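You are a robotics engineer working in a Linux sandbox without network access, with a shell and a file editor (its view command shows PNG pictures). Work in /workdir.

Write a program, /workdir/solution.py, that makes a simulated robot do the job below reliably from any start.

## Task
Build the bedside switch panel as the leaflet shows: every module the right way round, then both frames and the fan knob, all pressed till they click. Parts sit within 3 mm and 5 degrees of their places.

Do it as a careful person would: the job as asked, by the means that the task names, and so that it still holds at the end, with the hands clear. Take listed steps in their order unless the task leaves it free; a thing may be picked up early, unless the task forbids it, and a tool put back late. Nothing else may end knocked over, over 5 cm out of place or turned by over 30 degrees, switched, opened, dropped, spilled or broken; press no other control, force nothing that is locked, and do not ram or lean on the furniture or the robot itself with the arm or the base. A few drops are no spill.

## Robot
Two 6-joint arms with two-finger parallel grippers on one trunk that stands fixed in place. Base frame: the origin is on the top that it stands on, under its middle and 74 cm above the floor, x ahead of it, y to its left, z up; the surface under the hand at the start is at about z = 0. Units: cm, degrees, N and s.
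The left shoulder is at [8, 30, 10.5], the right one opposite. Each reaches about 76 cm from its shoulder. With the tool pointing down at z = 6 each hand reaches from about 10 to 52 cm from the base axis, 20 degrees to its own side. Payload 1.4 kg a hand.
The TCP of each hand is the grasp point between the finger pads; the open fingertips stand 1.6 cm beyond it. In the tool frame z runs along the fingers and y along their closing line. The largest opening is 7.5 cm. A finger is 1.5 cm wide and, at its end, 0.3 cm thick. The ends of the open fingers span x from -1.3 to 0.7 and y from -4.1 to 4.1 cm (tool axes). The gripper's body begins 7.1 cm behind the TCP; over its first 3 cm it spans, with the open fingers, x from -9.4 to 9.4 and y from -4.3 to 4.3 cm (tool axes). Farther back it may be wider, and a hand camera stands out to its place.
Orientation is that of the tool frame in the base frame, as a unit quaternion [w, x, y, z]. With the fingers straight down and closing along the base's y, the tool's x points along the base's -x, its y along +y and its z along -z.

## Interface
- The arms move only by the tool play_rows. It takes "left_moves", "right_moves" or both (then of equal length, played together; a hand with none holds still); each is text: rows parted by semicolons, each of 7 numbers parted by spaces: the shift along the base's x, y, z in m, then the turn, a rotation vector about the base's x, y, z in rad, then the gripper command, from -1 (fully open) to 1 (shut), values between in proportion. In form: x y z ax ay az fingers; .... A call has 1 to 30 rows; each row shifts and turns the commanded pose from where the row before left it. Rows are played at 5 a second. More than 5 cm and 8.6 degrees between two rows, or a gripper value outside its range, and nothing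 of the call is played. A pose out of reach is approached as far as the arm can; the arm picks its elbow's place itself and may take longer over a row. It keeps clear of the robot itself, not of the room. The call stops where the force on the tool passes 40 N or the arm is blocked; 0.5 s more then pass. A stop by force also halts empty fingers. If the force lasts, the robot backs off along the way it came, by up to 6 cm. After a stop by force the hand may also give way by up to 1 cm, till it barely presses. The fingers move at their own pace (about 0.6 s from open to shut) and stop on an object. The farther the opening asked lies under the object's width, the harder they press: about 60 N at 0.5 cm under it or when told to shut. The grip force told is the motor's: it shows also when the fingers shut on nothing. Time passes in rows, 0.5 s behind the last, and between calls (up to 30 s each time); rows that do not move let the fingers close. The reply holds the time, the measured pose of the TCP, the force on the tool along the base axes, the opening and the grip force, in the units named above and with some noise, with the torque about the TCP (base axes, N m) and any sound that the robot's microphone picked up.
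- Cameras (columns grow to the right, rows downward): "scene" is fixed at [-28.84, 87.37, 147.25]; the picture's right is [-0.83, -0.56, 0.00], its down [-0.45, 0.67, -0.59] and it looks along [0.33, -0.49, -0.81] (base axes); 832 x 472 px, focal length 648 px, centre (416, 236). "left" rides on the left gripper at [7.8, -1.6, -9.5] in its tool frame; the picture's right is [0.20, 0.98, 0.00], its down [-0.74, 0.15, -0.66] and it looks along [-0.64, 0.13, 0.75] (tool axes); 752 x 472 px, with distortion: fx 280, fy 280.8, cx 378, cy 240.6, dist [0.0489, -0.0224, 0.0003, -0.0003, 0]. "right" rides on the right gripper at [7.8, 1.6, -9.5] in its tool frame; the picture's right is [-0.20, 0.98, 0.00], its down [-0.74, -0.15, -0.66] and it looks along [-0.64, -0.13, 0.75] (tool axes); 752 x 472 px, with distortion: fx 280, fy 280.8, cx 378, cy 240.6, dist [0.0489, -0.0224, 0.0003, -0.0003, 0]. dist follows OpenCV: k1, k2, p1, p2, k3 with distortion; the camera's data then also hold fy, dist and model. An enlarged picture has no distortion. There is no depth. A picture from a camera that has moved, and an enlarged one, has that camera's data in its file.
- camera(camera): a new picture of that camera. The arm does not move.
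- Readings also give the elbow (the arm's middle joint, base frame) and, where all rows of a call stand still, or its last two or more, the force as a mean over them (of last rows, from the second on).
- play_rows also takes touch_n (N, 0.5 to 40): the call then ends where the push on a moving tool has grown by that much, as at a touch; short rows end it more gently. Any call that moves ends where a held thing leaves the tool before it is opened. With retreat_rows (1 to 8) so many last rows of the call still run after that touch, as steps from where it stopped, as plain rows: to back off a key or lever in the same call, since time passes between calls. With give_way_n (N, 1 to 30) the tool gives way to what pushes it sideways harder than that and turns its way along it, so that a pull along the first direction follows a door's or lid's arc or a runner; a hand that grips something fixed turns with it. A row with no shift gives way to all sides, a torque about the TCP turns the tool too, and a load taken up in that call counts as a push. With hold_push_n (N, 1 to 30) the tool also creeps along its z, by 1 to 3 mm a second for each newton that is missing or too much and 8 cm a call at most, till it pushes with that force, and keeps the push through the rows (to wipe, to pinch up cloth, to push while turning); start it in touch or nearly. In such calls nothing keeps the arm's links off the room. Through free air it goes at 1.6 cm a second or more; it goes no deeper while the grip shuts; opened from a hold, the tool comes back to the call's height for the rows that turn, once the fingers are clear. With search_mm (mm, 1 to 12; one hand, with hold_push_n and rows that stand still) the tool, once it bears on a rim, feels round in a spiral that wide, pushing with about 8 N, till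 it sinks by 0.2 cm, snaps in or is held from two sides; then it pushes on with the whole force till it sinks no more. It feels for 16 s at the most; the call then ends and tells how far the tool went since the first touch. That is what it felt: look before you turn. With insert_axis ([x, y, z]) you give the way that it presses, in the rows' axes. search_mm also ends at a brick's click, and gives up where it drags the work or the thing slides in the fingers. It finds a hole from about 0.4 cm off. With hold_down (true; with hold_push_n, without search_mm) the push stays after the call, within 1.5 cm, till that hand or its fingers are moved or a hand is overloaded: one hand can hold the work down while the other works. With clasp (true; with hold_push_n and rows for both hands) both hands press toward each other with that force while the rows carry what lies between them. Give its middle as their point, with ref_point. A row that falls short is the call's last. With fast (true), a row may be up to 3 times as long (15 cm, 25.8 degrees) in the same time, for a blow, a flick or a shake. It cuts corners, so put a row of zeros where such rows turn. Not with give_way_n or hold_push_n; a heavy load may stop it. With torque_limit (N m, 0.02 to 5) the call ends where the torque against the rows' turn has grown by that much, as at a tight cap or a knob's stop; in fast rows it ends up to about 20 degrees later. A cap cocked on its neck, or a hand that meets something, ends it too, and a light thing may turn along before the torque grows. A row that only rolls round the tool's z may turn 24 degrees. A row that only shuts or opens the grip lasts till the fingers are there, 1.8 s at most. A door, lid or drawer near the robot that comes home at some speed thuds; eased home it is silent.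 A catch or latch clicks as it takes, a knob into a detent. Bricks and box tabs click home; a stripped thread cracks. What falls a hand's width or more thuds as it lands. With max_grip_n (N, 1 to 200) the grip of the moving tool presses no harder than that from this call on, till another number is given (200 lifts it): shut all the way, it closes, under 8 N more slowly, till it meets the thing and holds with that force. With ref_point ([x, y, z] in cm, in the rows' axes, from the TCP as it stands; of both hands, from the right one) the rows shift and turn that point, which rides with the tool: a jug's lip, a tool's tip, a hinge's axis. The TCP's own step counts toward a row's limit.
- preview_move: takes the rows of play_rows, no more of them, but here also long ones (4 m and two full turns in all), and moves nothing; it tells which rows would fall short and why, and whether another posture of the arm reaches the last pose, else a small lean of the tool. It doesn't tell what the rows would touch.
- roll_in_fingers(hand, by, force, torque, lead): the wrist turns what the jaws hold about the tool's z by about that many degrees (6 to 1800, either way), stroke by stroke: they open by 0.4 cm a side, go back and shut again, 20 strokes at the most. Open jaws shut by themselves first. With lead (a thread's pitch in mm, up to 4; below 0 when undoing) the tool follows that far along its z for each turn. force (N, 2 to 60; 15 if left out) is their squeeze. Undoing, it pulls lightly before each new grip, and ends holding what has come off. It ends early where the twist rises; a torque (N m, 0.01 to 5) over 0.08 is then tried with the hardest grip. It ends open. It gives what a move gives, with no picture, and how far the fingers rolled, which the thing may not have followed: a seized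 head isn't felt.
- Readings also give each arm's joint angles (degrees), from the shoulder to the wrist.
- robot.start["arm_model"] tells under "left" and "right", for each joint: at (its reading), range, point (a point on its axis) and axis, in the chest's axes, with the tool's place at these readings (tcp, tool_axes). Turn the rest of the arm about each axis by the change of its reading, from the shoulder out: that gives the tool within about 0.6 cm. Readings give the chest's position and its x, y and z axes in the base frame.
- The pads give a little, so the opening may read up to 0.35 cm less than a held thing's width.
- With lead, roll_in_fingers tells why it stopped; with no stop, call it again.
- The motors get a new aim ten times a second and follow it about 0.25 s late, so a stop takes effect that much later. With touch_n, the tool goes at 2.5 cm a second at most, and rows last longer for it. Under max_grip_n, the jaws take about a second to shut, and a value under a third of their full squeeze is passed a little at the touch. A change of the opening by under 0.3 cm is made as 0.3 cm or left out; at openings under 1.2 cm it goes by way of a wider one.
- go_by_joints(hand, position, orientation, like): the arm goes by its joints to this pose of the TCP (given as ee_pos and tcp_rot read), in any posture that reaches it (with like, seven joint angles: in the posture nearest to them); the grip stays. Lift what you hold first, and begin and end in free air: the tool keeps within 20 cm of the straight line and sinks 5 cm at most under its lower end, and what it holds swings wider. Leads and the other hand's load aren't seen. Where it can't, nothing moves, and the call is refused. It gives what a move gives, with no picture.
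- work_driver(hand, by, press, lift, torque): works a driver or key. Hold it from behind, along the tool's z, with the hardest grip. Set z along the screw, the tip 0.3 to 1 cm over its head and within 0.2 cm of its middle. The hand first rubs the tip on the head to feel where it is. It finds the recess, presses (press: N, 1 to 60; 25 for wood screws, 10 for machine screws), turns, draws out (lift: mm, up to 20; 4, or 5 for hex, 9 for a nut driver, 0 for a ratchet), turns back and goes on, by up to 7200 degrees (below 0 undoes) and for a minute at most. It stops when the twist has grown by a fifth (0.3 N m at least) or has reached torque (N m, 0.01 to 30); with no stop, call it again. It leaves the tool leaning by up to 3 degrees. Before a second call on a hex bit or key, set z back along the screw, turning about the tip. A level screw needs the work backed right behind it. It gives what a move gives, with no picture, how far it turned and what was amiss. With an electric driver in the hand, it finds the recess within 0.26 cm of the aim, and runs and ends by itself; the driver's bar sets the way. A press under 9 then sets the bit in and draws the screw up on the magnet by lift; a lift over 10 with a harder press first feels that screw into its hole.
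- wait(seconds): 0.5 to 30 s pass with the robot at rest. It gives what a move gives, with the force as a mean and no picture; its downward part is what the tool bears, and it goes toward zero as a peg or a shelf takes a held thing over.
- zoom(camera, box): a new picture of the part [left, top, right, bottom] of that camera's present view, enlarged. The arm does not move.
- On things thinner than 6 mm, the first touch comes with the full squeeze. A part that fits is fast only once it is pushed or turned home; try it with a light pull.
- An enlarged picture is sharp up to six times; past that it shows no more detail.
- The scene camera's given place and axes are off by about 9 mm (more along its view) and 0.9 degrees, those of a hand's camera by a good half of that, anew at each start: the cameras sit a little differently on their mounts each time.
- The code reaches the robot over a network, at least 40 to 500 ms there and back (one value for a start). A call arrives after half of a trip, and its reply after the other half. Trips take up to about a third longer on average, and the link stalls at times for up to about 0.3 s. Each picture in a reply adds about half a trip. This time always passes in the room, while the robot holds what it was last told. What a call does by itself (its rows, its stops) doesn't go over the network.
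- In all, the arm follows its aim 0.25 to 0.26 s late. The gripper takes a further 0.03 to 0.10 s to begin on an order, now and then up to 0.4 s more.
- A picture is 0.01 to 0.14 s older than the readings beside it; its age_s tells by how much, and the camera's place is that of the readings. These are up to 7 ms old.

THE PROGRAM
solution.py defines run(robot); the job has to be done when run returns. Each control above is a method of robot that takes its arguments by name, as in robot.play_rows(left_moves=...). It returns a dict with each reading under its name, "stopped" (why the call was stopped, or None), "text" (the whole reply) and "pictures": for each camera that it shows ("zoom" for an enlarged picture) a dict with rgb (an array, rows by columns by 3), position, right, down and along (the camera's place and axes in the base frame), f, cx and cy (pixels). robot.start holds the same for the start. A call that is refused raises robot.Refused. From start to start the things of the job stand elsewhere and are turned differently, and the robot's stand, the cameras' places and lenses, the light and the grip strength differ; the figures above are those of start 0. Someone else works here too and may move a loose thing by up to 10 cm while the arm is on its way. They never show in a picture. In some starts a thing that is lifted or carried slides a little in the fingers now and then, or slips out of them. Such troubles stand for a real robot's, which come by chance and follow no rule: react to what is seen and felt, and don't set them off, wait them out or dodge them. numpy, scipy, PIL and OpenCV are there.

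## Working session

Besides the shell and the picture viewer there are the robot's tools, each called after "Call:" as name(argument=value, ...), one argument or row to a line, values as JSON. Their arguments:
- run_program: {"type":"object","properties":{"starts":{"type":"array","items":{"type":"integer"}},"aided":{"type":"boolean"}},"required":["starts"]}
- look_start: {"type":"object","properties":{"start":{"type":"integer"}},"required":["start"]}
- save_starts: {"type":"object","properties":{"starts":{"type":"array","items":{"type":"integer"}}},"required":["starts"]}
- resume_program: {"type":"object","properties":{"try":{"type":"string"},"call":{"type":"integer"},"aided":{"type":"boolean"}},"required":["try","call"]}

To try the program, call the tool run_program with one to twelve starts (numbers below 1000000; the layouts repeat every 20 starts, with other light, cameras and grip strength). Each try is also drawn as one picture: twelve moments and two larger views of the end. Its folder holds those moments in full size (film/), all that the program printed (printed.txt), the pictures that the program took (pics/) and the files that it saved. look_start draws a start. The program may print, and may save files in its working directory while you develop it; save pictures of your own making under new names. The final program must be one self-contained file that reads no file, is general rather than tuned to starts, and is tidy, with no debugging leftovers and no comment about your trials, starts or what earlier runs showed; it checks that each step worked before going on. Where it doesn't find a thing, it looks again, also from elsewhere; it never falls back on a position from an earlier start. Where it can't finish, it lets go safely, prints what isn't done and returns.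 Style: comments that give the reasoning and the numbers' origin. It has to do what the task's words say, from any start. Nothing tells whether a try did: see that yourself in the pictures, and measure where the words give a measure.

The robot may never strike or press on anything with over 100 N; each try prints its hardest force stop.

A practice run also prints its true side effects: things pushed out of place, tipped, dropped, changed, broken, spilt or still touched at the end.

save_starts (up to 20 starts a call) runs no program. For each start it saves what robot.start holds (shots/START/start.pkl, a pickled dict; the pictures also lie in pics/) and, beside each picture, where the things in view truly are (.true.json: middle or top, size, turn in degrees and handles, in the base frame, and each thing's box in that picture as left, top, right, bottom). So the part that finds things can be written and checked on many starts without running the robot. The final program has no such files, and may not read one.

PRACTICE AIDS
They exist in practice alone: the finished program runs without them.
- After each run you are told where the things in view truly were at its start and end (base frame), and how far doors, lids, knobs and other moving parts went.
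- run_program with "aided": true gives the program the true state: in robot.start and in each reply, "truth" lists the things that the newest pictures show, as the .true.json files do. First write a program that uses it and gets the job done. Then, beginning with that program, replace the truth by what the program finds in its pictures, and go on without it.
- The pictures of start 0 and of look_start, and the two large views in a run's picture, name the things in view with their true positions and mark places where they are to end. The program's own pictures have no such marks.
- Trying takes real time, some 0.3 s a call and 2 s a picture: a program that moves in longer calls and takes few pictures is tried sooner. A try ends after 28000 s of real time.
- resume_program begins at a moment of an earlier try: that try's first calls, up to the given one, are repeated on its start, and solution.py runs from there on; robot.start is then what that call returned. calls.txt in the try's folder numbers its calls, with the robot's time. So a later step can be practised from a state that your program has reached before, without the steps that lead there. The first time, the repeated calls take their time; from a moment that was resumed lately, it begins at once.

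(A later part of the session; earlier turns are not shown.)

```bash
cd /workdir && cat src/p6*.py
```

```text
# ---------------------------------------------------------------- keeping clear of things

def hand_points(opening):
    """Points on the hand in the tool's axes: those near the fingertips, and the rest.

    The outline is measured in pictures that one hand took of the other.
    """
    def slices(depths, count):
        outer = np.interp(depths, FINGER_OUTLINE[:4, Z], FINGER_OUTLINE[:4, Y])
        rear = np.interp(depths, (-5.3, -4.3, -2.6, TIP), (-9.5, -6.5, -4.6, -0.6))
        points = [(x, y, z) for z, thick, back in zip(depths, outer, rear)
                  for x in np.linspace(back, 0.6, count) for y in (0, thick)]
        return np.concatenate(both_fingers(np.array(points), opening))

    across = np.linspace(-4.3, 4.3, 7)
    rail = [(x, y, -6.3) for x in np.linspace(-9.6, 0.7, 6) for y in across] + [(-9.6, y, -8.8) for y in across]
    motor = [(x, 0, z) for x in (-7.2, -1.6) for z in (-11, -13.5, -16)]
    camera = [(x, y, z) for x, z in ((8.9, -9.3), (10.2, -10.9), (8.2, -12.6)) for y in (-2.9, -1.6, -0.3)]
    return slices([TIP, 0.9, 0.2, -0.5, -1.2, -1.9], 3), np.r_[slices([-3.0, -4.3, -5.3], 5), rail, motor], np.array(camera)


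def room_from_robot(hand, q):
    """How far the hand stays out of the zones that the robot keeps it from, at joint angles as read.

    The zones are capsules (two ends and a radius) fitted to what preview_move refuses, with a cm to spare.
    """
    shoulder, elbow, pitch, roll, tool = (T.astype(np.float32) for T in links(hand, q))
    body = np.concatenate(both_fingers(np.array([(0, 0, TIP), (-4.6, 0.6, -2.6), (-9.6, 1.3, -6.3), (-4.5, 1.3, -6.3),
                                                 (0.7, 1.3, -6.3), (-9.6, -2.0, -7.5)]), 6.0))
    camera = hand_points(0)[2][1::3] * [1, SIDE[hand], 1]
    points = np.concatenate([apply(tool, np.r_[body, camera].astype(np.float32)),
                             np.stack([pitch, roll], -3)[..., :3, 3]], -2)
    slim = np.r_[np.zeros(len(body)), np.full(len(camera), 2.4), 0, 0]
    capsules = [(shoulder[..., None, :3, 3], elbow[..., None, :3, 3], 7.6), ((-3.6, 0, 0), (-3.6, 0, 60), 11.5)]
    capsules += [((6, y, 0), (6, y, 10.5), 8.0) for y in (30, -30)] + [((6, y - 7, 0), (6, y + 7, 0), 8.0) for y in (30, -30)]
    room = np.inf
    for a, b, radius in capsules:
        offset, axis = points - np.float32(a), np.float32(b) - np.float32(a)
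        along = np.clip((offset * axis).sum(-1) / (axis ** 2).sum(-1), 0, 1)[..., None]
        room = np.minimum(room, (np.linalg.norm(offset - along * axis, axis=-1) + slim).min(-1) - radius)
    return room


class Ground:
    """How high everything on the table stands, as maps that are grown by three margins."""

    CELL, CORNER, SIZE = 0.2, np.array([-15.0, -66.0]), (450, 660)
    # Beside and above things: for the fingertips, which go by a close look; for the rest of the hand;
    # and for the wrist and forearm, which are taken as points on their axes.
    MARGINS = ((0.2, 0.1), (0.6, 0.5), (4.6, 4.6))

    def __init__(self, things):
        x, y = np.indices(self.SIZE) * self.CELL + self.CORNER[:, None, None]
        heights = np.zeros(self.SIZE, np.float32)
        # The robot's own mast and arm bases, as the scene camera shows them.
        heights[(abs(x - 6) < 4) & (abs(abs(y) - 30) < 10.5)] = 1
        heights[np.hypot(x - 6, abs(y) - 30) < 6] = 13
        heights[np.hypot(x + 3.6, y) < 7] = 60
        boards = [thing.middle for thing in things if thing.shape is BOARD]
        # The leaflet stands behind the boards and leans away at 54 degrees; a wall runs along their right.
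        foot = min((middle[X] for middle in boards), default=24.0) + 14.5
        heights = np.maximum(heights, 1.4 * (x - foot), dtype=np.float32)
        heights[y < min((middle[Y] for middle in boards), default=-15.0) - 36] = 60
        for thing in things:
            for corners in apply(thing.T, thing.shape.corners).reshape(-1, 8, 3):
                cover = np.zeros(self.SIZE, np.uint8)
                cv2.fillConvexPoly(cover, cv2.convexHull(np.stack(self.cells(corners)[::-1], 1)), 1)
                heights[cover > 0] = np.maximum(heights[cover > 0], corners[:, Z].max())
        self.heights = heights
        self.maps = [cv2.dilate(heights, cv2.getStructuringElement(cv2.MORPH_ELLIPSE, (2 * round(beside / self.CELL) + 1,) * 2))
                     + above for beside, above in self.MARGINS]

    def cells(self, points):
        return tuple(np.clip((points[..., k] - self.CORNER[k]) / self.CELL + 0.5, 0, self.SIZE[k] - 1).astype(np.int32)
                     for k in (X, Y))

    def room(self, points, margin):
        """How far the lowest of the points stays over the map, for each set of points."""
        return (points[..., Z] - self.maps[margin][self.cells(points)]).min(-1)

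    def room_for_hand(self, hand, T, opening):
        tips, body, camera = hand_points(opening)
        body = np.r_[body, camera * [1, SIDE[hand], 1]]
        _, elbow, pitch, roll, _ = (link[..., :3, 3] for link in links(hand, inverse(hand, T)))
        arm = np.stack([elbow, (elbow + pitch) / 2, pitch, (pitch + roll) / 2, roll], -2)
        T = T.astype(np.float32)
        tips, body = apply(T, tips.astype(np.float32)), apply(T, body.astype(np.float32))
        across = (body[..., Y] * SIDE[hand]).min(-1) + 25  # beyond that the other arm waits
        return np.min([self.room(tips, 0), self.room(body, 1), self.room(arm, 2), across], axis=0)


# ---------------------------------------------------------------- moving an arm

class Link:
    """The robot, its latest readings, and how often a latch was heard to take (snap) and to let go (pop)."""

    def __init__(self, robot):
        self.robot, self.reading, self.snaps, self.pops = robot, robot.start, 0, 0

    def call(self, control, **arguments):
        reply = getattr(self.robot, control)(**arguments)
        heard = str(reply.get("heard"))
        self.snaps += heard.count("snap")
        self.pops += heard.count("pop")
        return reply

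    def play(self, hand, rows, **options):
        """Plays rows in as many calls as they take. Tells why it was stopped, if it was."""
        for first in range(0, len(rows), 30):
            text = "; ".join(" ".join(f"{value:.5f}" for value in row) for row in rows[first:first + 30])
            self.reading = self.call("play_rows", **{hand + "_moves": text}, **options)
            if self.reading["stopped"]:
                break
        return self.reading["stopped"]


class Arm:
    """One arm, moved in true poses of its tool."""

    TOUCH = 10  # N; the joints' friction alone changes the force read by up to about 8

    def __init__(self, link, hand):
        self.link, self.hand = link, hand
        self.grip, self.barred = -1.0, []
        self.aim = None  # the joints' aim while the tool bears on something
        # What it holds, that part's pose from the tool, its width, and where it was taken from.
        self.part, self.hold, self.width, self.source = None, None, None, None
        told = View(link.reading["pictures"][hand], hand, FULL_OPENING).told
        self.calibration = Calibration(hand, self.read, inv(self.read) @ told)

    def reading(self, name):
        return self.link.reading[f"{self.hand}_{name}"]

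    @property
    def read(self):
        w, *xyz = self.reading("tcp_rot")
        return pose(Rotation.from_quat([*xyz, w]).as_matrix(), self.reading("ee_pos"))

    @property
    def T(self):
        return self.calibration.true(self.read)

    @property
    def opening(self):
        return self.reading("grip_width")

    @property
    def holds(self):
        """Whether the fingers are as far apart as the part is wide; the pads give up to 0.35 cm."""
        return self.part is not None and -0.45 < self.opening - self.width < 0.3

    def set_opening(self, opening):
        """From the next rows on; 0 shuts the fingers with their whole force."""
        self.grip = 1 - 2 * min(opening, FULL_OPENING) / FULL_OPENING

    def rows(self, stops, step=4.5):
        """Rows that lead by the joints through the stops (joint angles).

        In free air they count from the reading, so what the arm trails by stays as it is.
        """
        stops = np.array([inverse(self.hand, self.read) if self.aim is None else self.aim, *stops])
        fine = np.concatenate([np.linspace(a, b, int(4 * abs(b - a).max()) + 2) for a, b in zip(stops, stops[1:])])
        distance, angle = apart(forward(self.hand, fine[:-1]), forward(self.hand, fine[1:]))
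        progress = np.r_[0, np.cumsum(np.maximum(distance / step, angle / 8.0))]  # under 8.6 degrees a row
        marks = np.linspace(0, progress[-1], int(progress[-1]) + 2)
        poses = forward(self.hand, np.stack([np.interp(marks, progress, joint) for joint in fine.T], -1))
        turns = Rotation.from_matrix(poses[1:, :3, :3] @ np.swapaxes(poses[:-1, :3, :3], 1, 2)).as_rotvec()
        return [[*(way / 100), *turn, self.grip] for way, turn in zip(np.diff(poses[:, :3, 3], axis=0), turns)]

    def still(self, count):
        return [[0.0] * 6 + [self.grip]] * count

    def play(self, rows, **options):
        self.aim = None
        return self.link.play(self.hand, rows, **options)

    def line(self, *goals, step=2.5):
        """Rows for straight lines through true poses."""
        stops = []
        for A, B in zip((self.T, *goals), goals):
            way = gap(A, B)
            stops += [A @ nudge(way * part) for part in np.linspace(0, 1, int(np.linalg.norm(way[:3])) + 2)[1:]]
        return self.rows(np.clip(self.calibration.joints(np.array(stops)), LOWEST, HIGHEST), step)

    def route(self, goal, ground):
        """Stops that lead to a true pose, the shoulder or the elbow lifting the hand over things on its way."""
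        ends = self.calibration.joints(np.array([self.T, goal]))
        opening = max(self.opening, FULL_OPENING * (1 - self.grip) / 2)
        lifts = [(0, 0), (3, 0), (6, 0), (0, 8), (10, 0), (16, 0), (0, 18), (14, 14)]
        best = np.inf, None
        for pair in sorted(itertools.product(lifts, repeat=2), key=np.sum):
            lifted = np.clip(ends - np.pad(pair, ((0, 0), (1, 3))), LOWEST, HIGHEST)
            q = np.r_[np.linspace(*lifted, 30), np.linspace(ends, lifted, 4)[1:3].reshape(-1, 6)]
            T = self.calibration.true(forward(self.hand, q))
            room = np.minimum(ground.room_for_hand(self.hand, T, opening), room_from_robot(self.hand, q) + 0.5)
            if self.part:
                room = np.minimum(room, ground.room(apply(T @ self.hold, self.part.shape.points), 1))
            lack = np.square(np.maximum(0.5 - room, 0)).sum()  # the arm cuts corners by about 0.5 cm
            best = min(best, (lack, [*lifted, ends[1]]), key=lambda option: option[0])
            if lack == 0:
                break
        return np.clip(best[1], LOWEST, HIGHEST)

    def travel(self, goal, ground):
        """Goes to a true pose. Tells whether it got there."""
        for _ in range(2):
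            before = inverse(self.hand, self.read)
            stops = self.route(goal, ground)
            if self.play(self.rows(stops)):
                # It goes back a little of the way that it came, so as not to start from against something.
                here = inverse(self.hand, self.read)
                back = (before if abs(here - before).max() < abs(stops[0] - before).max() + 1 else stops[0]) - here
                self.play(self.rows([here + back * min(1, 12 / (abs(back).max() + 1e-6))]))
                break
            distance, angle = apart(self.read, forward(self.hand, stops[-1]))
            if distance < 0.8 and angle < 4:
                return True
        if self.holds or not self.part:  # a part that slips out stops the call too
            self.bar(goal)
        return False

    def bar(self, T):
        """Notes a true pose that did not work out, so that the next plan tries another."""
        self.barred.append(self.calibration.rough_joints(T))

    def rise(self, height, pause=0):
        """Goes straight up, after some rows for the fingers. An aim that lay too deep takes a second go."""
        goal = shift(z=height) @ self.T
        self.play(self.still(pause) + self.line(goal))
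        for _ in range(2):
            if goal[Z, 3] - self.T[Z, 3] > 0.6:
                self.play(self.line(goal))

    def lower(self, goal, within):
        """Feels its way down till it is that near a true pose, and rests without pressing. Gives the height left."""
        beyond = 0.0
        for _ in range(4):
            before = self.T[Z, 3]
            stopped = self.play(self.line(goal, step=0.5), touch_n=self.TOUCH)
            left = self.T[Z, 3] - goal[Z, 3]
            beyond = 0.0 if stopped else beyond + left
            # Friction may pass for a touch or hold the arm back; what halts it twice at one height is real.
            if left < within or before - self.T[Z, 3] < 0.15:
                break
        if min(left, beyond) > 0.4:  # it bears on something, too lightly for a stop
            self.play([[0, 0, (beyond - 0.2) / 100, 0, 0, 0, self.grip]])
        return left

    def downward(self):
        """Straight down, in the axes that the robot takes for true."""
        return self.read[:3, :3] @ self.T[:3, :3].T @ -UP

    def bear(self, goal, force=0.0):
        """Aims at a true pose where it may meet something, to press down on it with that force.

        The joints are springs, so a force is set by how far each joint's aim lies off. Aimed like that the
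        tool stays straight; simply aimed deeper it would tip and slide.
        """
        q = self.calibration.joints(goal)
        q += give(self.hand, q, force * self.downward())
        if not self.play(self.rows([q], 0.6)):  # a stop eases off by itself
            self.aim = q

    def enter(self, goal, entry, aside):
        """Brings the part down from just over its entry. Tells whether it went in; it stops short of its latch."""
        def height():
            return self.T[Z, 3] - goal[Z, 3]

        self.bear(shift(z=entry - 1.1) @ goal)
        if height() > entry - 0.45 and self.holds:  # on the rim: the robot feels round for the hole
            self.play(self.still(5), hold_push_n=10, search_mm=4, insert_axis=self.downward().tolist())
        if height() > entry - 0.45 or not self.holds:
            return False
        # Caps stand closer together than their bodies fit the slots, so a cap keeps to the free side.
        # Past its neighbour's, a module comes to rest 0.7 cm over its seat at the most.
        for bias in (0.15, 0.35):
            if height() > 0.85:
                self.bear(shift(*(bias * aside + 0.35 * UP)) @ goal)
        return True

    def press(self, goal):
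        """Presses on a part's top ever harder till a latch takes; they do at 9 to 24 N."""
        snaps = self.link.snaps
        for force in (0, 15, 23, 31):
            self.bear(goal, force)
            if self.link.snaps > snaps or self.aim is None or self.T[Z, 3] < goal[Z, 3] - 0.8:
                break

    def look(self):
        """The whole picture of the hand's camera, as it comes."""
        return View(self.link.call("camera", camera=self.hand)["pictures"][self.hand], self.hand, self.opening)

    def look_at(self, points):
        """A calibrated picture, enlarged as far as keeps the points in it."""
        wide = View(self.link.robot.start["pictures"][self.hand], self.hand, self.opening)
        wide.T = self.T @ self.calibration.seat
        pixels, full = wide.project(points), np.array(wide.rgb.shape[1::-1])
        low, high = np.clip([pixels.min(0), pixels.max(0)], 0, full)
        size = full * np.clip(((high - low) / full).max(), 0.3, 1.0)
        corner = np.clip((low + high - size) / 2, 0, full - size)
        frame = [int(value) for value in (*corner, *(corner + size))]
        picture = self.link.call("zoom", camera=self.hand, box=frame)["pictures"]["zoom"]
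        return self.calibration.prepare(View(picture, self.hand, self.opening))
```

```bash
cd /workdir && cat src/p1*.py src/p2*.py src/p3*.py
```

```text
import itertools
from collections import Counter

import cv2
import numpy as np
from scipy import fft, ndimage
from scipy.optimize import least_squares
from scipy.spatial.transform import Rotation

cv2.setNumThreads(1)

# ---------------------------------------------------------------- poses
# A pose is a 4 x 4 matrix, in cm. Most helpers also take stacks of poses.

X, Y, Z = range(3)
UP = np.array([0.0, 0.0, 1.0])


def spin(axis, degrees):
    """The turn about one coordinate axis."""
    angle = np.radians(degrees)
    i, j = (axis + 1) % 3, (axis + 2) % 3
    T = np.zeros(np.shape(angle) + (4, 4))
    T[..., axis, axis] = T[..., 3, 3] = 1
    T[..., i, i] = T[..., j, j] = np.cos(angle)
    T[..., j, i] = np.sin(angle)
    T[..., i, j] = -np.sin(angle)
    return T


def shift(x=0.0, y=0.0, z=0.0):
    T = np.zeros(np.broadcast(x, y, z).shape + (4, 4)) + np.eye(4)
    T[..., X, 3], T[..., Y, 3], T[..., Z, 3] = x, y, z
    return T


def pose(rotation, position):
    T = np.eye(4)
    T[:3, :3], T[:3, 3] = rotation, position
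    return T


def inv(T):
    return np.linalg.inv(T)


def apply(T, points):
    """Points (n x 3) carried by a pose or by each of a stack of poses."""
    return points @ np.swapaxes(T[..., :3, :3], -1, -2) + T[..., None, :3, 3]


def nudge(x):
    """The pose that six numbers stand for: a shift in cm and a rotation vector in degrees."""
    return pose(Rotation.from_rotvec(x[3:], degrees=True).as_matrix(), x[:3])


def gap(A, B):
    """The six numbers that lead from A to B, in A's axes."""
    D = inv(A) @ B
    return np.concatenate([D[..., :3, 3], Rotation.from_matrix(D[..., :3, :3]).as_rotvec(degrees=True)], -1)


def apart(A, B):
    """The distance (cm) and the angle (degrees) between two poses."""
    x = gap(A, B)
    return np.linalg.norm(x[..., :3], axis=-1), np.linalg.norm(x[..., 3:], axis=-1)


def wrap(degrees):
    return (degrees + 180.0) % 360.0 - 180.0


def heading(vector):
    return np.degrees(np.arctan2(vector[..., Y], vector[..., X]))


def tool_pose(position, yaw, lean=0.0):
    """Fingers down. At yaw 0 the camera is on the robot's side; a lean over 0 lowers the camera."""
    return shift(*position) @ spin(Z, yaw) @ spin(Y, 180.0 - lean)


# ---------------------------------------------------------------- the arms
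# Link lengths and ranges are those of robot.start["arm_model"], with the joints counted from the
# posture in which the upper arm stands upright and the rest points ahead.

SIDE = {"left": 1.0, "right": -1.0}
SHOULDER, UPPER_ARM, FOREARM, WRIST, HAND = 2.0, 26.4, (24.5, 6.0), 7.4, (4.4, 0.0, 16.63)
LOWEST = np.array([-148.0, -88.0, -62.0, -88.0, -88.0, -118.0])  # the elbow kept 14 degrees bent
HIGHEST = np.array([148.0, 118.0, 85.0, 88.0, 88.0, 118.0])
STIFFNESS = np.array([80.0, 80.0, 80.0, 10.0, 10.0, 10.0])  # N m a radian, measured by pressing on the panel


def arm_root(hand):
    return np.array([6.0, 30.0 * SIDE[hand], 10.5])


def links(hand, q):
    """The poses of shoulder, elbow, the two wrist joints and the tool at the joint angles q."""
    shoulder = shift(*arm_root(hand)) @ spin(Z, q[..., 0]) @ shift(SHOULDER) @ spin(Y, q[..., 1])
    elbow = shoulder @ shift(z=UPPER_ARM) @ spin(Y, q[..., 2])
    pitch = elbow @ shift(FOREARM[0], 0, FOREARM[1]) @ spin(Y, q[..., 3])
    roll = pitch @ shift(WRIST) @ spin(Z, q[..., 4]) @ spin(X, q[..., 5]) @ spin(Y, 90.0)
    return shoulder, elbow, pitch, roll, roll @ shift(*HAND)


def forward(hand, q):
    return links(hand, q)[-1]


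def inverse(hand, T):
    """The joint angles for a tool pose, elbow up. Out of reach, the elbow comes out of its range."""
    wrist = T[..., :3, 3] - T[..., :3, :3] @ HAND - arm_root(hand)
    swing = heading(wrist)
    M = spin(Z, -swing) @ T @ spin(Y, -90.0)
    pitch = np.arctan2(-M[..., 2, 0], M[..., 0, 0])
    out = np.hypot(wrist[..., X], wrist[..., Y]) - SHOULDER - WRIST * np.cos(pitch)
    up = wrist[..., Z] + WRIST * np.sin(pitch)
    reach, forearm = np.hypot(out, up), np.hypot(*FOREARM)

    def corner(a, b, opposite):
        return np.arccos(np.clip((a ** 2 + b ** 2 - opposite ** 2) / (2 * a * b), -1, 1))

    upper = np.arctan2(out, up) - corner(UPPER_ARM, reach, forearm)
    elbow = np.pi - corner(UPPER_ARM, forearm, reach) - np.arctan2(*FOREARM)
    rest = [upper, elbow, pitch - upper - elbow, np.arcsin(np.clip(M[..., 1, 0], -1, 1)),
            np.arctan2(-M[..., 1, 2], M[..., 1, 1])]
    return wrap(np.stack([swing, *np.degrees(rest)], -1))


def leeway(q):
    """How many degrees the joint nearest to its limit has left."""
    return np.minimum(q - LOWEST, HIGHEST - q).min(-1)


def give(hand, q, force):
    """How many degrees each joint's aim has to lie off for the tool to exert a force (N)."""
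    moved = (forward(hand, q + 0.01 * np.eye(6)) - forward(hand, q))[:, :3, 3] / 100  # metres
    return np.degrees(moved @ force / np.radians(0.01) / STIFFNESS)


def weight_torques(hand, q):
    """The torque (N m) of the arm's weight about each joint, from rough link masses."""
    shoulder, elbow, pitch, roll, tool = links(hand, q)
    at = [T[..., :3, 3] for T in (shoulder, elbow, pitch, roll)]
    masses = [(1.5, (at[0] + at[1]) / 2), (1.0, (at[1] + at[2]) / 2), (0.5, (at[2] + at[3]) / 2),
              (0.4, at[3]), (0.7, at[3] + roll[..., :3, :3] @ [0.5, 0.0, 8.0])]
    axes = [shoulder[..., :3, Y]] * 3 + [pitch[..., :3, Z], tool[..., :3, Z]]
    torques = [sum(0.0981 * kg * (np.cross(UP, centre - point) * axis).sum(-1) for kg, centre in masses[joint:])
               for joint, (point, axis) in enumerate(zip(at + at[3:], axes))]
    return np.stack([0 * torques[0], *torques], -1)


# ---------------------------------------------------------------- shapes of the things
# Sizes in cm, measured by fitting these shapes to close pictures. Every shape has its origin in
# the middle of its top face, z out of that face and y the way its mark has to point.

class Shape:
    """Boxes (for hiding and for clearance) and edges (for fitting to pictures).

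    An edge is its two ends and the outward normals of the two faces that meet in it. It shows where
    one of these faces does; a rounded edge shows only as an outline, where just one of them does.
    """

    def __init__(self, boxes, edges, spacing, rounded=()):
        self.boxes = np.array(boxes, float)
        self.edges = np.array(list(edges) + list(rounded), float)
        self.corners = np.array([corner for box in self.boxes for corner in itertools.product(*box.T)])
        self.middle = (self.corners.min(0) + self.corners.max(0)) / 2
        self.radius = np.linalg.norm(self.corners - self.middle, axis=1).max()
        self.spacing = spacing
        run = self.edges[:, 1] - self.edges[:, 0]
        length = np.linalg.norm(run, axis=1)
        counts = np.maximum(1, np.round(length / spacing)).astype(int)
        index = np.repeat(np.arange(len(counts)), counts)
        part = np.concatenate([(np.arange(count) + 0.5) / count for count in counts])
        self.points = self.edges[index, 0] + part[:, None] * run[index]
        self.along = (run / length[:, None])[index]
        self.normals = self.edges[index, 2:]
        self.rounded = index >= len(edges)


def box(width, length, low, high, x=0.0, y=0.0):
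    return [(x - width / 2, y - length / 2, low), (x + width / 2, y + length / 2, high)]


def box_edges(corners, inward=False):
    corners, axes, edges = np.array(corners), np.eye(3), []
    for k, a, b in itertools.product(range(3), (0, 1), (0, 1)):
        i, j = (k + 1) % 3, (k + 2) % 3
        ends = [end[k] * axes[k] + corners[a, i] * axes[i] + corners[b, j] * axes[j] for end in corners]
        normals = np.array([(2 * a - 1) * axes[i], (2 * b - 1) * axes[j]])
        edges.append([*ends, *(normals * [-1, -1, 1] if inward else normals)])
    return edges


def line_loop(points, z):
    """The outline of something drawn on a face that looks up."""
    points = [(x, y, z) for x, y in points]
    return [[a, b, UP, UP] for a, b in zip(points, points[1:] + points[:1])]


def rectangle(width, length, z, x=0.0, y=0.0):
    return line_loop([(x + i * width / 2, y + j * length / 2) for i, j in ((-1, -1), (1, -1), (1, 1), (-1, 1))], z)


def top_and_sides(edges, z):
    """Leaves out the edges that lie at height z, where one box sits against another."""
    return [edge for edge in edges if not edge[0][Z] == edge[1][Z] == z]


def module_shape(width, body_width, shaft=0.0):
    cap, body = box(width, CAP_LENGTH, -CAP_HEIGHT, 0), box(body_width, BODY_LENGTH, -MODULE_HEIGHT, -CAP_HEIGHT)
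    edges = box_edges(cap) + top_and_sides(box_edges(body), -CAP_HEIGHT)
    return Shape([cap, body] + [box(0.6, 0.6, 0, shaft)] * (shaft > 0), edges, 0.35)


def frame_shape():
    (width, length), (inner_width, inner_length) = FRAME_OUTER, FRAME_INNER
    bars = [box(width, (length - inner_length) / 2, -FRAME_HEIGHT, 0, y=side * (length + inner_length) / 4)
            for side in (-1, 1)]
    bars += [box((width - inner_width) / 2, length, -FRAME_HEIGHT, 0, x=side * (width + inner_width) / 4)
             for side in (-1, 1)]
    edges = box_edges(box(width, length, -FRAME_HEIGHT, 0))
    edges += box_edges(box(inner_width, inner_length, -FRAME_HEIGHT, 0), inward=True)
    return Shape(bars, edges, 0.6)


def knob_shape():
    ring = spin(Z, np.arange(24) * 15.0)[:, :3, X]
    rims, sides = [], []
    for before, here, after in zip(np.roll(ring, 1, 0), ring, np.roll(ring, -1, 0)):
        top, foot = KNOB_RADIUS * np.array([here, after]), KNOB_RADIUS * np.array([here, after]) - KNOB_HEIGHT * UP
        rims += [[*top, here + after, UP], [*foot, here + after, -UP]]
        sides.append([top[0], foot[0], before + here, here + after])
    slabs = [box(2 * KNOB_RADIUS * np.cos(a), 2 * KNOB_RADIUS * np.sin(a), -KNOB_HEIGHT, 0)
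             for a in np.radians([20, 45, 70])]
    return Shape(slabs, rims, 0.35, sides)


def panel_shape(fitted=()):
    """The panel with its arrow and slots, and with the parts (shape and seat) that are in it so far."""
    boxes = [box(20.0, 19.0, -PANEL_TOP, 0)]
    edges = top_and_sides(box_edges(boxes[0]), -PANEL_TOP) + line_loop([(-1.15, -7.7), (0, -9.2), (1.15, -7.7)], 0)
    for _, u, v, ways in SLOTS:
        edges += rectangle(ways * PITCH - WALL, SLOT_LENGTH, RIM, u * PITCH, v * ROW)
    for shape, seat in fitted:
        boxes += list(shape.boxes + seat[:3, 3])
        edges += [edge + np.outer([1, 1, 0, 0], seat[:3, 3]) for edge in shape.edges if not edge[:2, Z].any()]
    return Shape(boxes, edges, 0.5)


def board_shape():
    """A board with the two rests of its frame; its y points away from the robot."""
    plate = box(22.0, 26.0, -BOARD_TOP, 0)
    return Shape([plate] + [box(0.8, 7.2, 0, REST_TOP - BOARD_TOP, x, 8.5) for x in (-4.5, 4.5)], box_edges(plate), 1.0)


CAP_LENGTH, CAP_HEIGHT, BODY_LENGTH, MODULE_HEIGHT = 4.47, 1.04, 3.75, 3.24
FRAME_OUTER, FRAME_INNER, FRAME_HEIGHT = (15.6, 5.8), (13.47, 4.71), 0.93
KNOB_RADIUS, KNOB_HEIGHT = 1.4, 1.8
PANEL_TOP, RIM, PITCH, ROW, WALL, SLOT_LENGTH = 4.0, 0.2, 2.225, 4.3, 0.24, 3.93
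BOARD_TOP, REST_TOP = 0.8, 1.6
LYING, ON_END = 86.0, 81.0  # how far a module on its side or end is turned, its cap being wider than its body

# The leaflet's steps 2 to 5, in their order. With the panel's arrow towards the reader: the kind,
# its place from left to right in pitches, its row (1 is the far one) and how many ways it takes.
# Within a step they are taken so that none has to go in between two others.
SLOTS = [("regulator", 0.0, 1, 2), ("lamp", -1.5, 1, 1), ("lamp", -2.5, 1, 1),
         ("privacy", 1.5, 1, 1), ("lamp", 2.5, 1, 1),
         ("blank", -0.5, -1, 1), ("service", -1.5, -1, 1), ("charger", -2.5, -1, 1),
         ("lamp", 0.5, -1, 1), ("socket", 2.0, -1, 2)]

SINGLE, SOCKET, REGULATOR = module_shape(2.13, 1.82), module_shape(4.34, 4.03), module_shape(4.34, 4.03, 1.1)
FRAME, KNOB, PANEL, BOARD = frame_shape(), knob_shape(), panel_shape(), board_shape()

# A finger's outline as its own camera sees it, traced in the pictures: up the outer front edge, over
# the tip and back along the inner rear edge. In the tool's axes, y counted from the finger's face.
FINGER_OUTLINE = np.array([(0.59, 2.35, -5.06), (0.59, 1.31, -2.56), (0.58, 0.73, -1.08), (0.58, 0.3, 1.45),
                           (0.57, 0.01, 1.53), (-0.61, -0.03, 1.44), (-2.97, 0.08, -1.1), (-5.98, 0.38, -3.7)])
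FINGER_ROOT = np.array([(x, y, z) for x in (0.7, -9.5) for y in (0.3, 2.5) for z in (-5.3, -7.0)])
TIP, FULL_OPENING = 1.55, 7.5


def both_fingers(points, opening):
    return [(points + [0, opening / 2, 0]) * [1, side, 1] for side in (1, -1)]


OPEN_FINGERS = Shape([box(0, 0, 0, 0)], [[a, b, (1, 0, -1), (1, 0, -1)]
                                         for line in both_fingers(FINGER_OUTLINE, FULL_OPENING)
                                         for a, b in zip(line, line[1:])], 0.25)


# ---------------------------------------------------------------- fitting shapes to pictures

class Thing:
    """A shape at a pose in the base frame."""

    def __init__(self, shape, T, kind=None):
        self.shape, self.T, self.kind = shape, T, kind
        self.sure = False  # of which way its mark points

    @property
    def middle(self):
        return apply(self.T, self.shape.middle[None])[0]


class View:
    """A picture with the camera's pose (T) and a mask of what the fingers leave in sight."""

    def __init__(self, picture, hand, opening):
        self.hand, self.opening, self.rgb = hand, opening, picture["rgb"]
        self.image = self.rgb.astype(np.float32) + 12  # the 12 levels damp the grain in ratios
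        self.focal = np.array([picture["f"], picture.get("fy", picture["f"])])
        self.centre = np.array([picture["cx"], picture["cy"]]) - 0.5
        self.distortion = picture.get("dist", (0.0, 0.0))[:2]
        axes = np.stack([picture["right"], picture["down"], picture["along"]], 1)
        self.T = self.told = pose(Rotation.from_matrix(axes).as_matrix(), picture["position"])
        self.white = np.ones(3, np.float32)
        self.clear = np.pad(np.ones(np.subtract(self.rgb.shape[:2], 6), np.uint8), 3)

    def blur(self):
        """The lens's blur in pixels, by how much a further blur of 1.5 flattens the strongest steps."""
        light = self.image.mean(-1) ** 2
        fine, coarse = (np.hypot(*np.gradient(image)) for image in (light, cv2.GaussianBlur(light, (0, 0), 1.5)))
        steps = (coarse > np.percentile(coarse, 98)) & (fine >= 0.9 * cv2.dilate(fine, np.ones((3, 3))))
        return 1.5 / np.sqrt(np.median(fine[steps] / coarse[steps]) ** 2 - 1)

    def sharpen(self, blur):
        """Makes a soft picture about as crisp as the sharpest cameras' 0.68 pixels, so that scores compare."""
        detail = self.image - cv2.GaussianBlur(self.image, (0, 0), 1)
        self.image = np.maximum(self.image + 2.5 * max(float(blur) ** 2 - 0.68 ** 2, 0) * detail, 0.7 * self.image)

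    def mask_fingers(self, seat):
        self.T = seat
        tips, roots = both_fingers(FINGER_OUTLINE[2:7], self.opening), both_fingers(FINGER_ROOT, self.opening)
        pieces = tips + [np.r_[tip[[0, -1]], root] for tip, root in zip(tips, roots)]
        for piece in pieces + [np.concatenate(roots)[1::2]]:
            hull = cv2.convexHull(self.project(piece).astype(np.int32))
            cv2.fillPoly(self.clear, [hull], 0)
            cv2.polylines(self.clear, [hull], True, 0, 9)

    def project(self, points):
        local = (points - self.T[:3, 3]) @ self.T[:3, :3]
        ray = local[..., :2] / np.maximum(local[..., 2:], 0.1)
        square = np.minimum((ray ** 2).sum(-1, keepdims=True), 3.0)  # the picture's corner is at 2.5
        return ray * (1 + self.distortion[0] * square + self.distortion[1] * square ** 2) * self.focal + self.centre

    def sample(self, pixels, image=None, border=cv2.BORDER_REPLICATE):
        grid = pixels.astype(np.float32).reshape(len(pixels), -1, 2)
        image = self.image if image is None else image
        return cv2.remap(image, grid, None, cv2.INTER_LINEAR, borderMode=border).reshape(*pixels.shape[:-1], -1)

    def shows(self, points, things):
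        """Which points are in the picture and hidden neither by the fingers nor by the things."""
        shown = self.sample(self.project(points), self.clear, cv2.BORDER_CONSTANT)[:, 0] > 0
        for thing in things:
            back = inv(thing.T)
            local = apply(back, points)
            ray = apply(back, self.T[None, :3, 3]) - local + 1e-9
            # Boxes are shrunk a little, so that they don't hide their own edges.
            ends = (thing.shape.boxes[:, :, None] + np.array([0.03, -0.03])[:, None, None] - local) / ray
            enters, leaves = ends.min(1).max(-1), ends.max(1).min(-1)
            shown &= ~((leaves > np.maximum(enters, 0)) & (enters < 1)).any(0)
        return shown


def edges_in_sight(view, thing, others):
    shape = thing.shape
    to_eye = apply(inv(thing.T), view.T[None, :3, 3]) - shape.points
    facing = (shape.normals * to_eye[:, None]).sum(-1) > 0
    index = np.flatnonzero(np.where(shape.rounded, facing[:, 0] != facing[:, 1], facing.any(1)))
    if len(index) == 0:
        return index
    return index[view.shows(apply(thing.T, shape.points[index]), [thing, *others])]


def probe(view, thing, index, reach):
    """Looks across each edge point, `reach` cm either way, for the three strongest steps in colour.

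    Gives their offsets in pixels, their strengths, how the point moves across its edge with each
    of the pose's six numbers, and the pixels per cm there.
    """
    points, along = thing.shape.points[index], thing.shape.along[index]
    moves = [np.broadcast_to(axis, points.shape) for axis in np.eye(3)]
    moves += [np.radians(np.cross(axis, points)) for axis in np.eye(3)] + [along]
    pixels = view.project(apply(thing.T, points))
    flow = (view.project(apply(thing.T, points + 1e-3 * np.array(moves))) - pixels) / 1e-3
    tangent = flow[6] / (np.linalg.norm(flow[6], axis=1, keepdims=True) + 1e-9)
    normal = tangent[:, ::-1] * [-1, 1]
    slopes = (flow[:6] * normal).sum(-1).T
    scale = np.linalg.norm(slopes[:, :3], axis=1)
    half = int(np.clip(reach * np.median(scale), 2, 40)) + 2
    steps = np.arange(-half, half + 1.0)
    spread = np.linspace(-0.4, 0.4, 5)[:, None, None] * thing.shape.spacing * flow[6]
    profile = view.sample((pixels + spread)[:, :, None] + steps[:, None] * normal[:, None]).mean(0)
    light = profile ** 2  # about the light itself, in which a lens blurs both sides of a step alike
    contrast = np.linalg.norm(light[:, 2:] - light[:, :-2], axis=-1)
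    before, here, after = contrast[:, :-2], contrast[:, 1:-1], contrast[:, 2:]
    peak = (here >= before) & (here > after)
    offsets = steps[2:-2] + 0.5 * peak * (before - after) / np.minimum(before - 2 * here + after, -1e-6)
    # As a ratio a step is as strong in shadow as in light; 0.25 in its logarithm stands well over the grain.
    # A thin line, such as a rocker's outline, has one colour on both sides; a millimetre further out tells.
    at, millimetre = np.arange(2, len(steps) - 2), max(1, round(0.1 * np.median(scale)))
    ratio = np.min([(np.log(profile.take(at + k, 1, mode="clip") / profile.take(at - k, 1, mode="clip")) ** 2).sum(-1)
                    for k in (1, millimetre)], axis=0)
    strength = peak * ratio / (ratio + 0.25 ** 2)
    best = np.argsort(-strength, axis=1)[:, :3]
    return np.take_along_axis(offsets, best, 1), np.take_along_axis(strength, best, 1), slopes, scale


class Fit:
    """A pose found by `fit`: how well it matches (0 to 1), on how many points, how firmly."""

    def __init__(self, T, score=0.0, count=0, information=np.zeros((6, 6))):
        self.T, self.score, self.count, self.information = T, score, count, information
        # For choosing between poses: one that shows fewer edges is not better for that. Chance alone scores 0.3.
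        self.evidence = count * (score - 0.3)


def fit(shape, T, views, others, reaches, slack):
    """Moves a shape from the pose T till its edges lie on the pictures' edges.

    Each round searches as far as the next of `reaches` (cm). `slack` is how far the pose is
    expected to be off, as a covariance of its six numbers.
    """
    thing, stiffness = Thing(shape, T), inv(slack)
    for reach in reaches:
        sights = [(view, edges_in_sight(view, thing, others)) for view in views]
        found = [probe(view, thing, index, reach) for view, index in sights if len(index) > 3]
        if not found:
            return Fit(T)
        offsets, strength, slopes, scale = (np.concatenate(part) for part in zip(*found))
        strayed, x = gap(T, thing.T), np.zeros(6)
        for part in (0.5, 0.35, 0.25):
            width = np.maximum(part * reach * scale, 0.6)[:, None]
            pull = strength * np.exp(-0.5 * ((offsets - (slopes @ x)[:, None]) / width) ** 2)
            total = pull.sum(1) + 1e-9
            aim = (pull * offsets).sum(1) / total
            weighted = slopes.T * (total / (total + 0.3) / width[:, 0] ** 2)
            information = weighted @ slopes
            x = np.linalg.solve(information + stiffness, weighted @ aim - stiffness @ strayed)
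        thing.T = thing.T @ nudge(x)
    width = np.maximum(0.06 * scale, 0.8)[:, None]
    match = (strength * np.exp(-0.5 * ((offsets - (slopes @ x)[:, None]) / width) ** 2)).max(1)
    return Fit(thing.T, match.mean(), len(match), information)


def slack_of(T, along, up, tilt, turn):
    """The covariance for a thing that lies on a level face: cm along and up, degrees of tilt and turn."""
    axes = np.kron(np.eye(2), T[:3, :3])
    return axes.T @ np.diag(np.square([along, along, up, tilt, tilt, turn])) @ axes


def plan_view(views, area, z, cell, feature):
    """A feature of the pictures, laid on the plane at height z and averaged over the views."""
    xs, ys = (np.arange(low, high, cell) for low, high in zip(*area))
    points = np.stack([*np.meshgrid(xs, ys, indexing="ij"), np.full((len(xs), len(ys)), z)], -1).astype(np.float32)
    field, total = 0.0, 0.0
    for view in views:
        pixels, ray = view.project(points), view.T[:3, 3] - points
        # A view counts by how finely it shows the cell: in full from about 20 cm, looking down.
        weight = np.minimum(1, 20 * ray[..., Z] / (ray ** 2).sum(-1))
        weight *= cv2.erode(view.sample(pixels, view.clear, cv2.BORDER_CONSTANT), np.ones((3, 3)))
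        field = field + weight * feature(np.log(view.sample(pixels) / view.white))
        total = total + weight
    return field / (total + 0.15)


def edginess(plan):
    """Each cell's edge as a complex number of twice its direction's angle, so that both signs of a
    step add up over the views, while grain, moving shadows and edges at other heights cancel out."""
    plan = cv2.GaussianBlur(plan, (0, 0), 0.6)
    slope = np.gradient(plan, axis=0) + 1j * np.gradient(plan, axis=1)
    return -(slope ** 2).sum(-1) / ((np.abs(slope) ** 2).sum(-1) + 0.1 ** 2)


def woodiness(plan):
    """Over 0 on the boards, whose red is more than 1.5 times their blue."""
    return np.clip((plan[..., 0] - plan[..., 2] - 0.4) / 0.15, -0.7, 1)


def best_matches(field, area, cell, points, directions, yaws, count):
    """The level poses at which a pattern of points best matches a field; with `directions`, of edges."""
    size = [fft.next_fast_len(n + int(np.abs(points[:, :2]).max() * 1.5 / cell)) for n in field.shape]
    spectrum = fft.fft2(field.astype(np.complex64), size)
    scores = np.empty((len(yaws), *field.shape), np.float32)
    for k, yaw in enumerate(yaws):
        pattern = np.zeros(size, np.complex64)
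        cells = np.round(apply(spin(Z, yaw), points)[:, :2] / cell).astype(int)
        np.add.at(pattern, tuple(cells.T), 1 if directions is None else np.exp(2j * np.radians(directions + yaw)))
        scores[k] = fft.ifft2(spectrum * np.conj(fft.fft2(pattern))).real[:field.shape[0], :field.shape[1]]
    peaks = np.argwhere([here == cv2.dilate(scores[[k - 1, k, (k + 1) % len(yaws)]].max(0), np.ones((7, 7)))
                         for k, here in enumerate(scores)])
    peaks = peaks[np.argsort(-scores[tuple(peaks.T)])[:count]]
    return [shift(area[0][X] + i * cell, area[0][Y] + j * cell) @ spin(Z, yaws[k]) for k, i, j in peaks]


def search(shape, rest, views, area, yaws, cell, count):
    """The likeliest poses of a shape that lies as in `rest`, by the edges of its top."""
    points, along = apply(rest, shape.points), shape.along @ rest[:3, :3].T
    top = (np.abs(along[:, Z]) < 0.2) & (points[:, Z] > points[:, Z].max() - 0.5)
    field = ndimage.gaussian_filter(plan_view(views, area, points[top, Z].mean(), cell, edginess), 1.0)
    return [T @ rest for T in best_matches(field, area, cell, points[top], heading(along[top]), yaws, count)]
```

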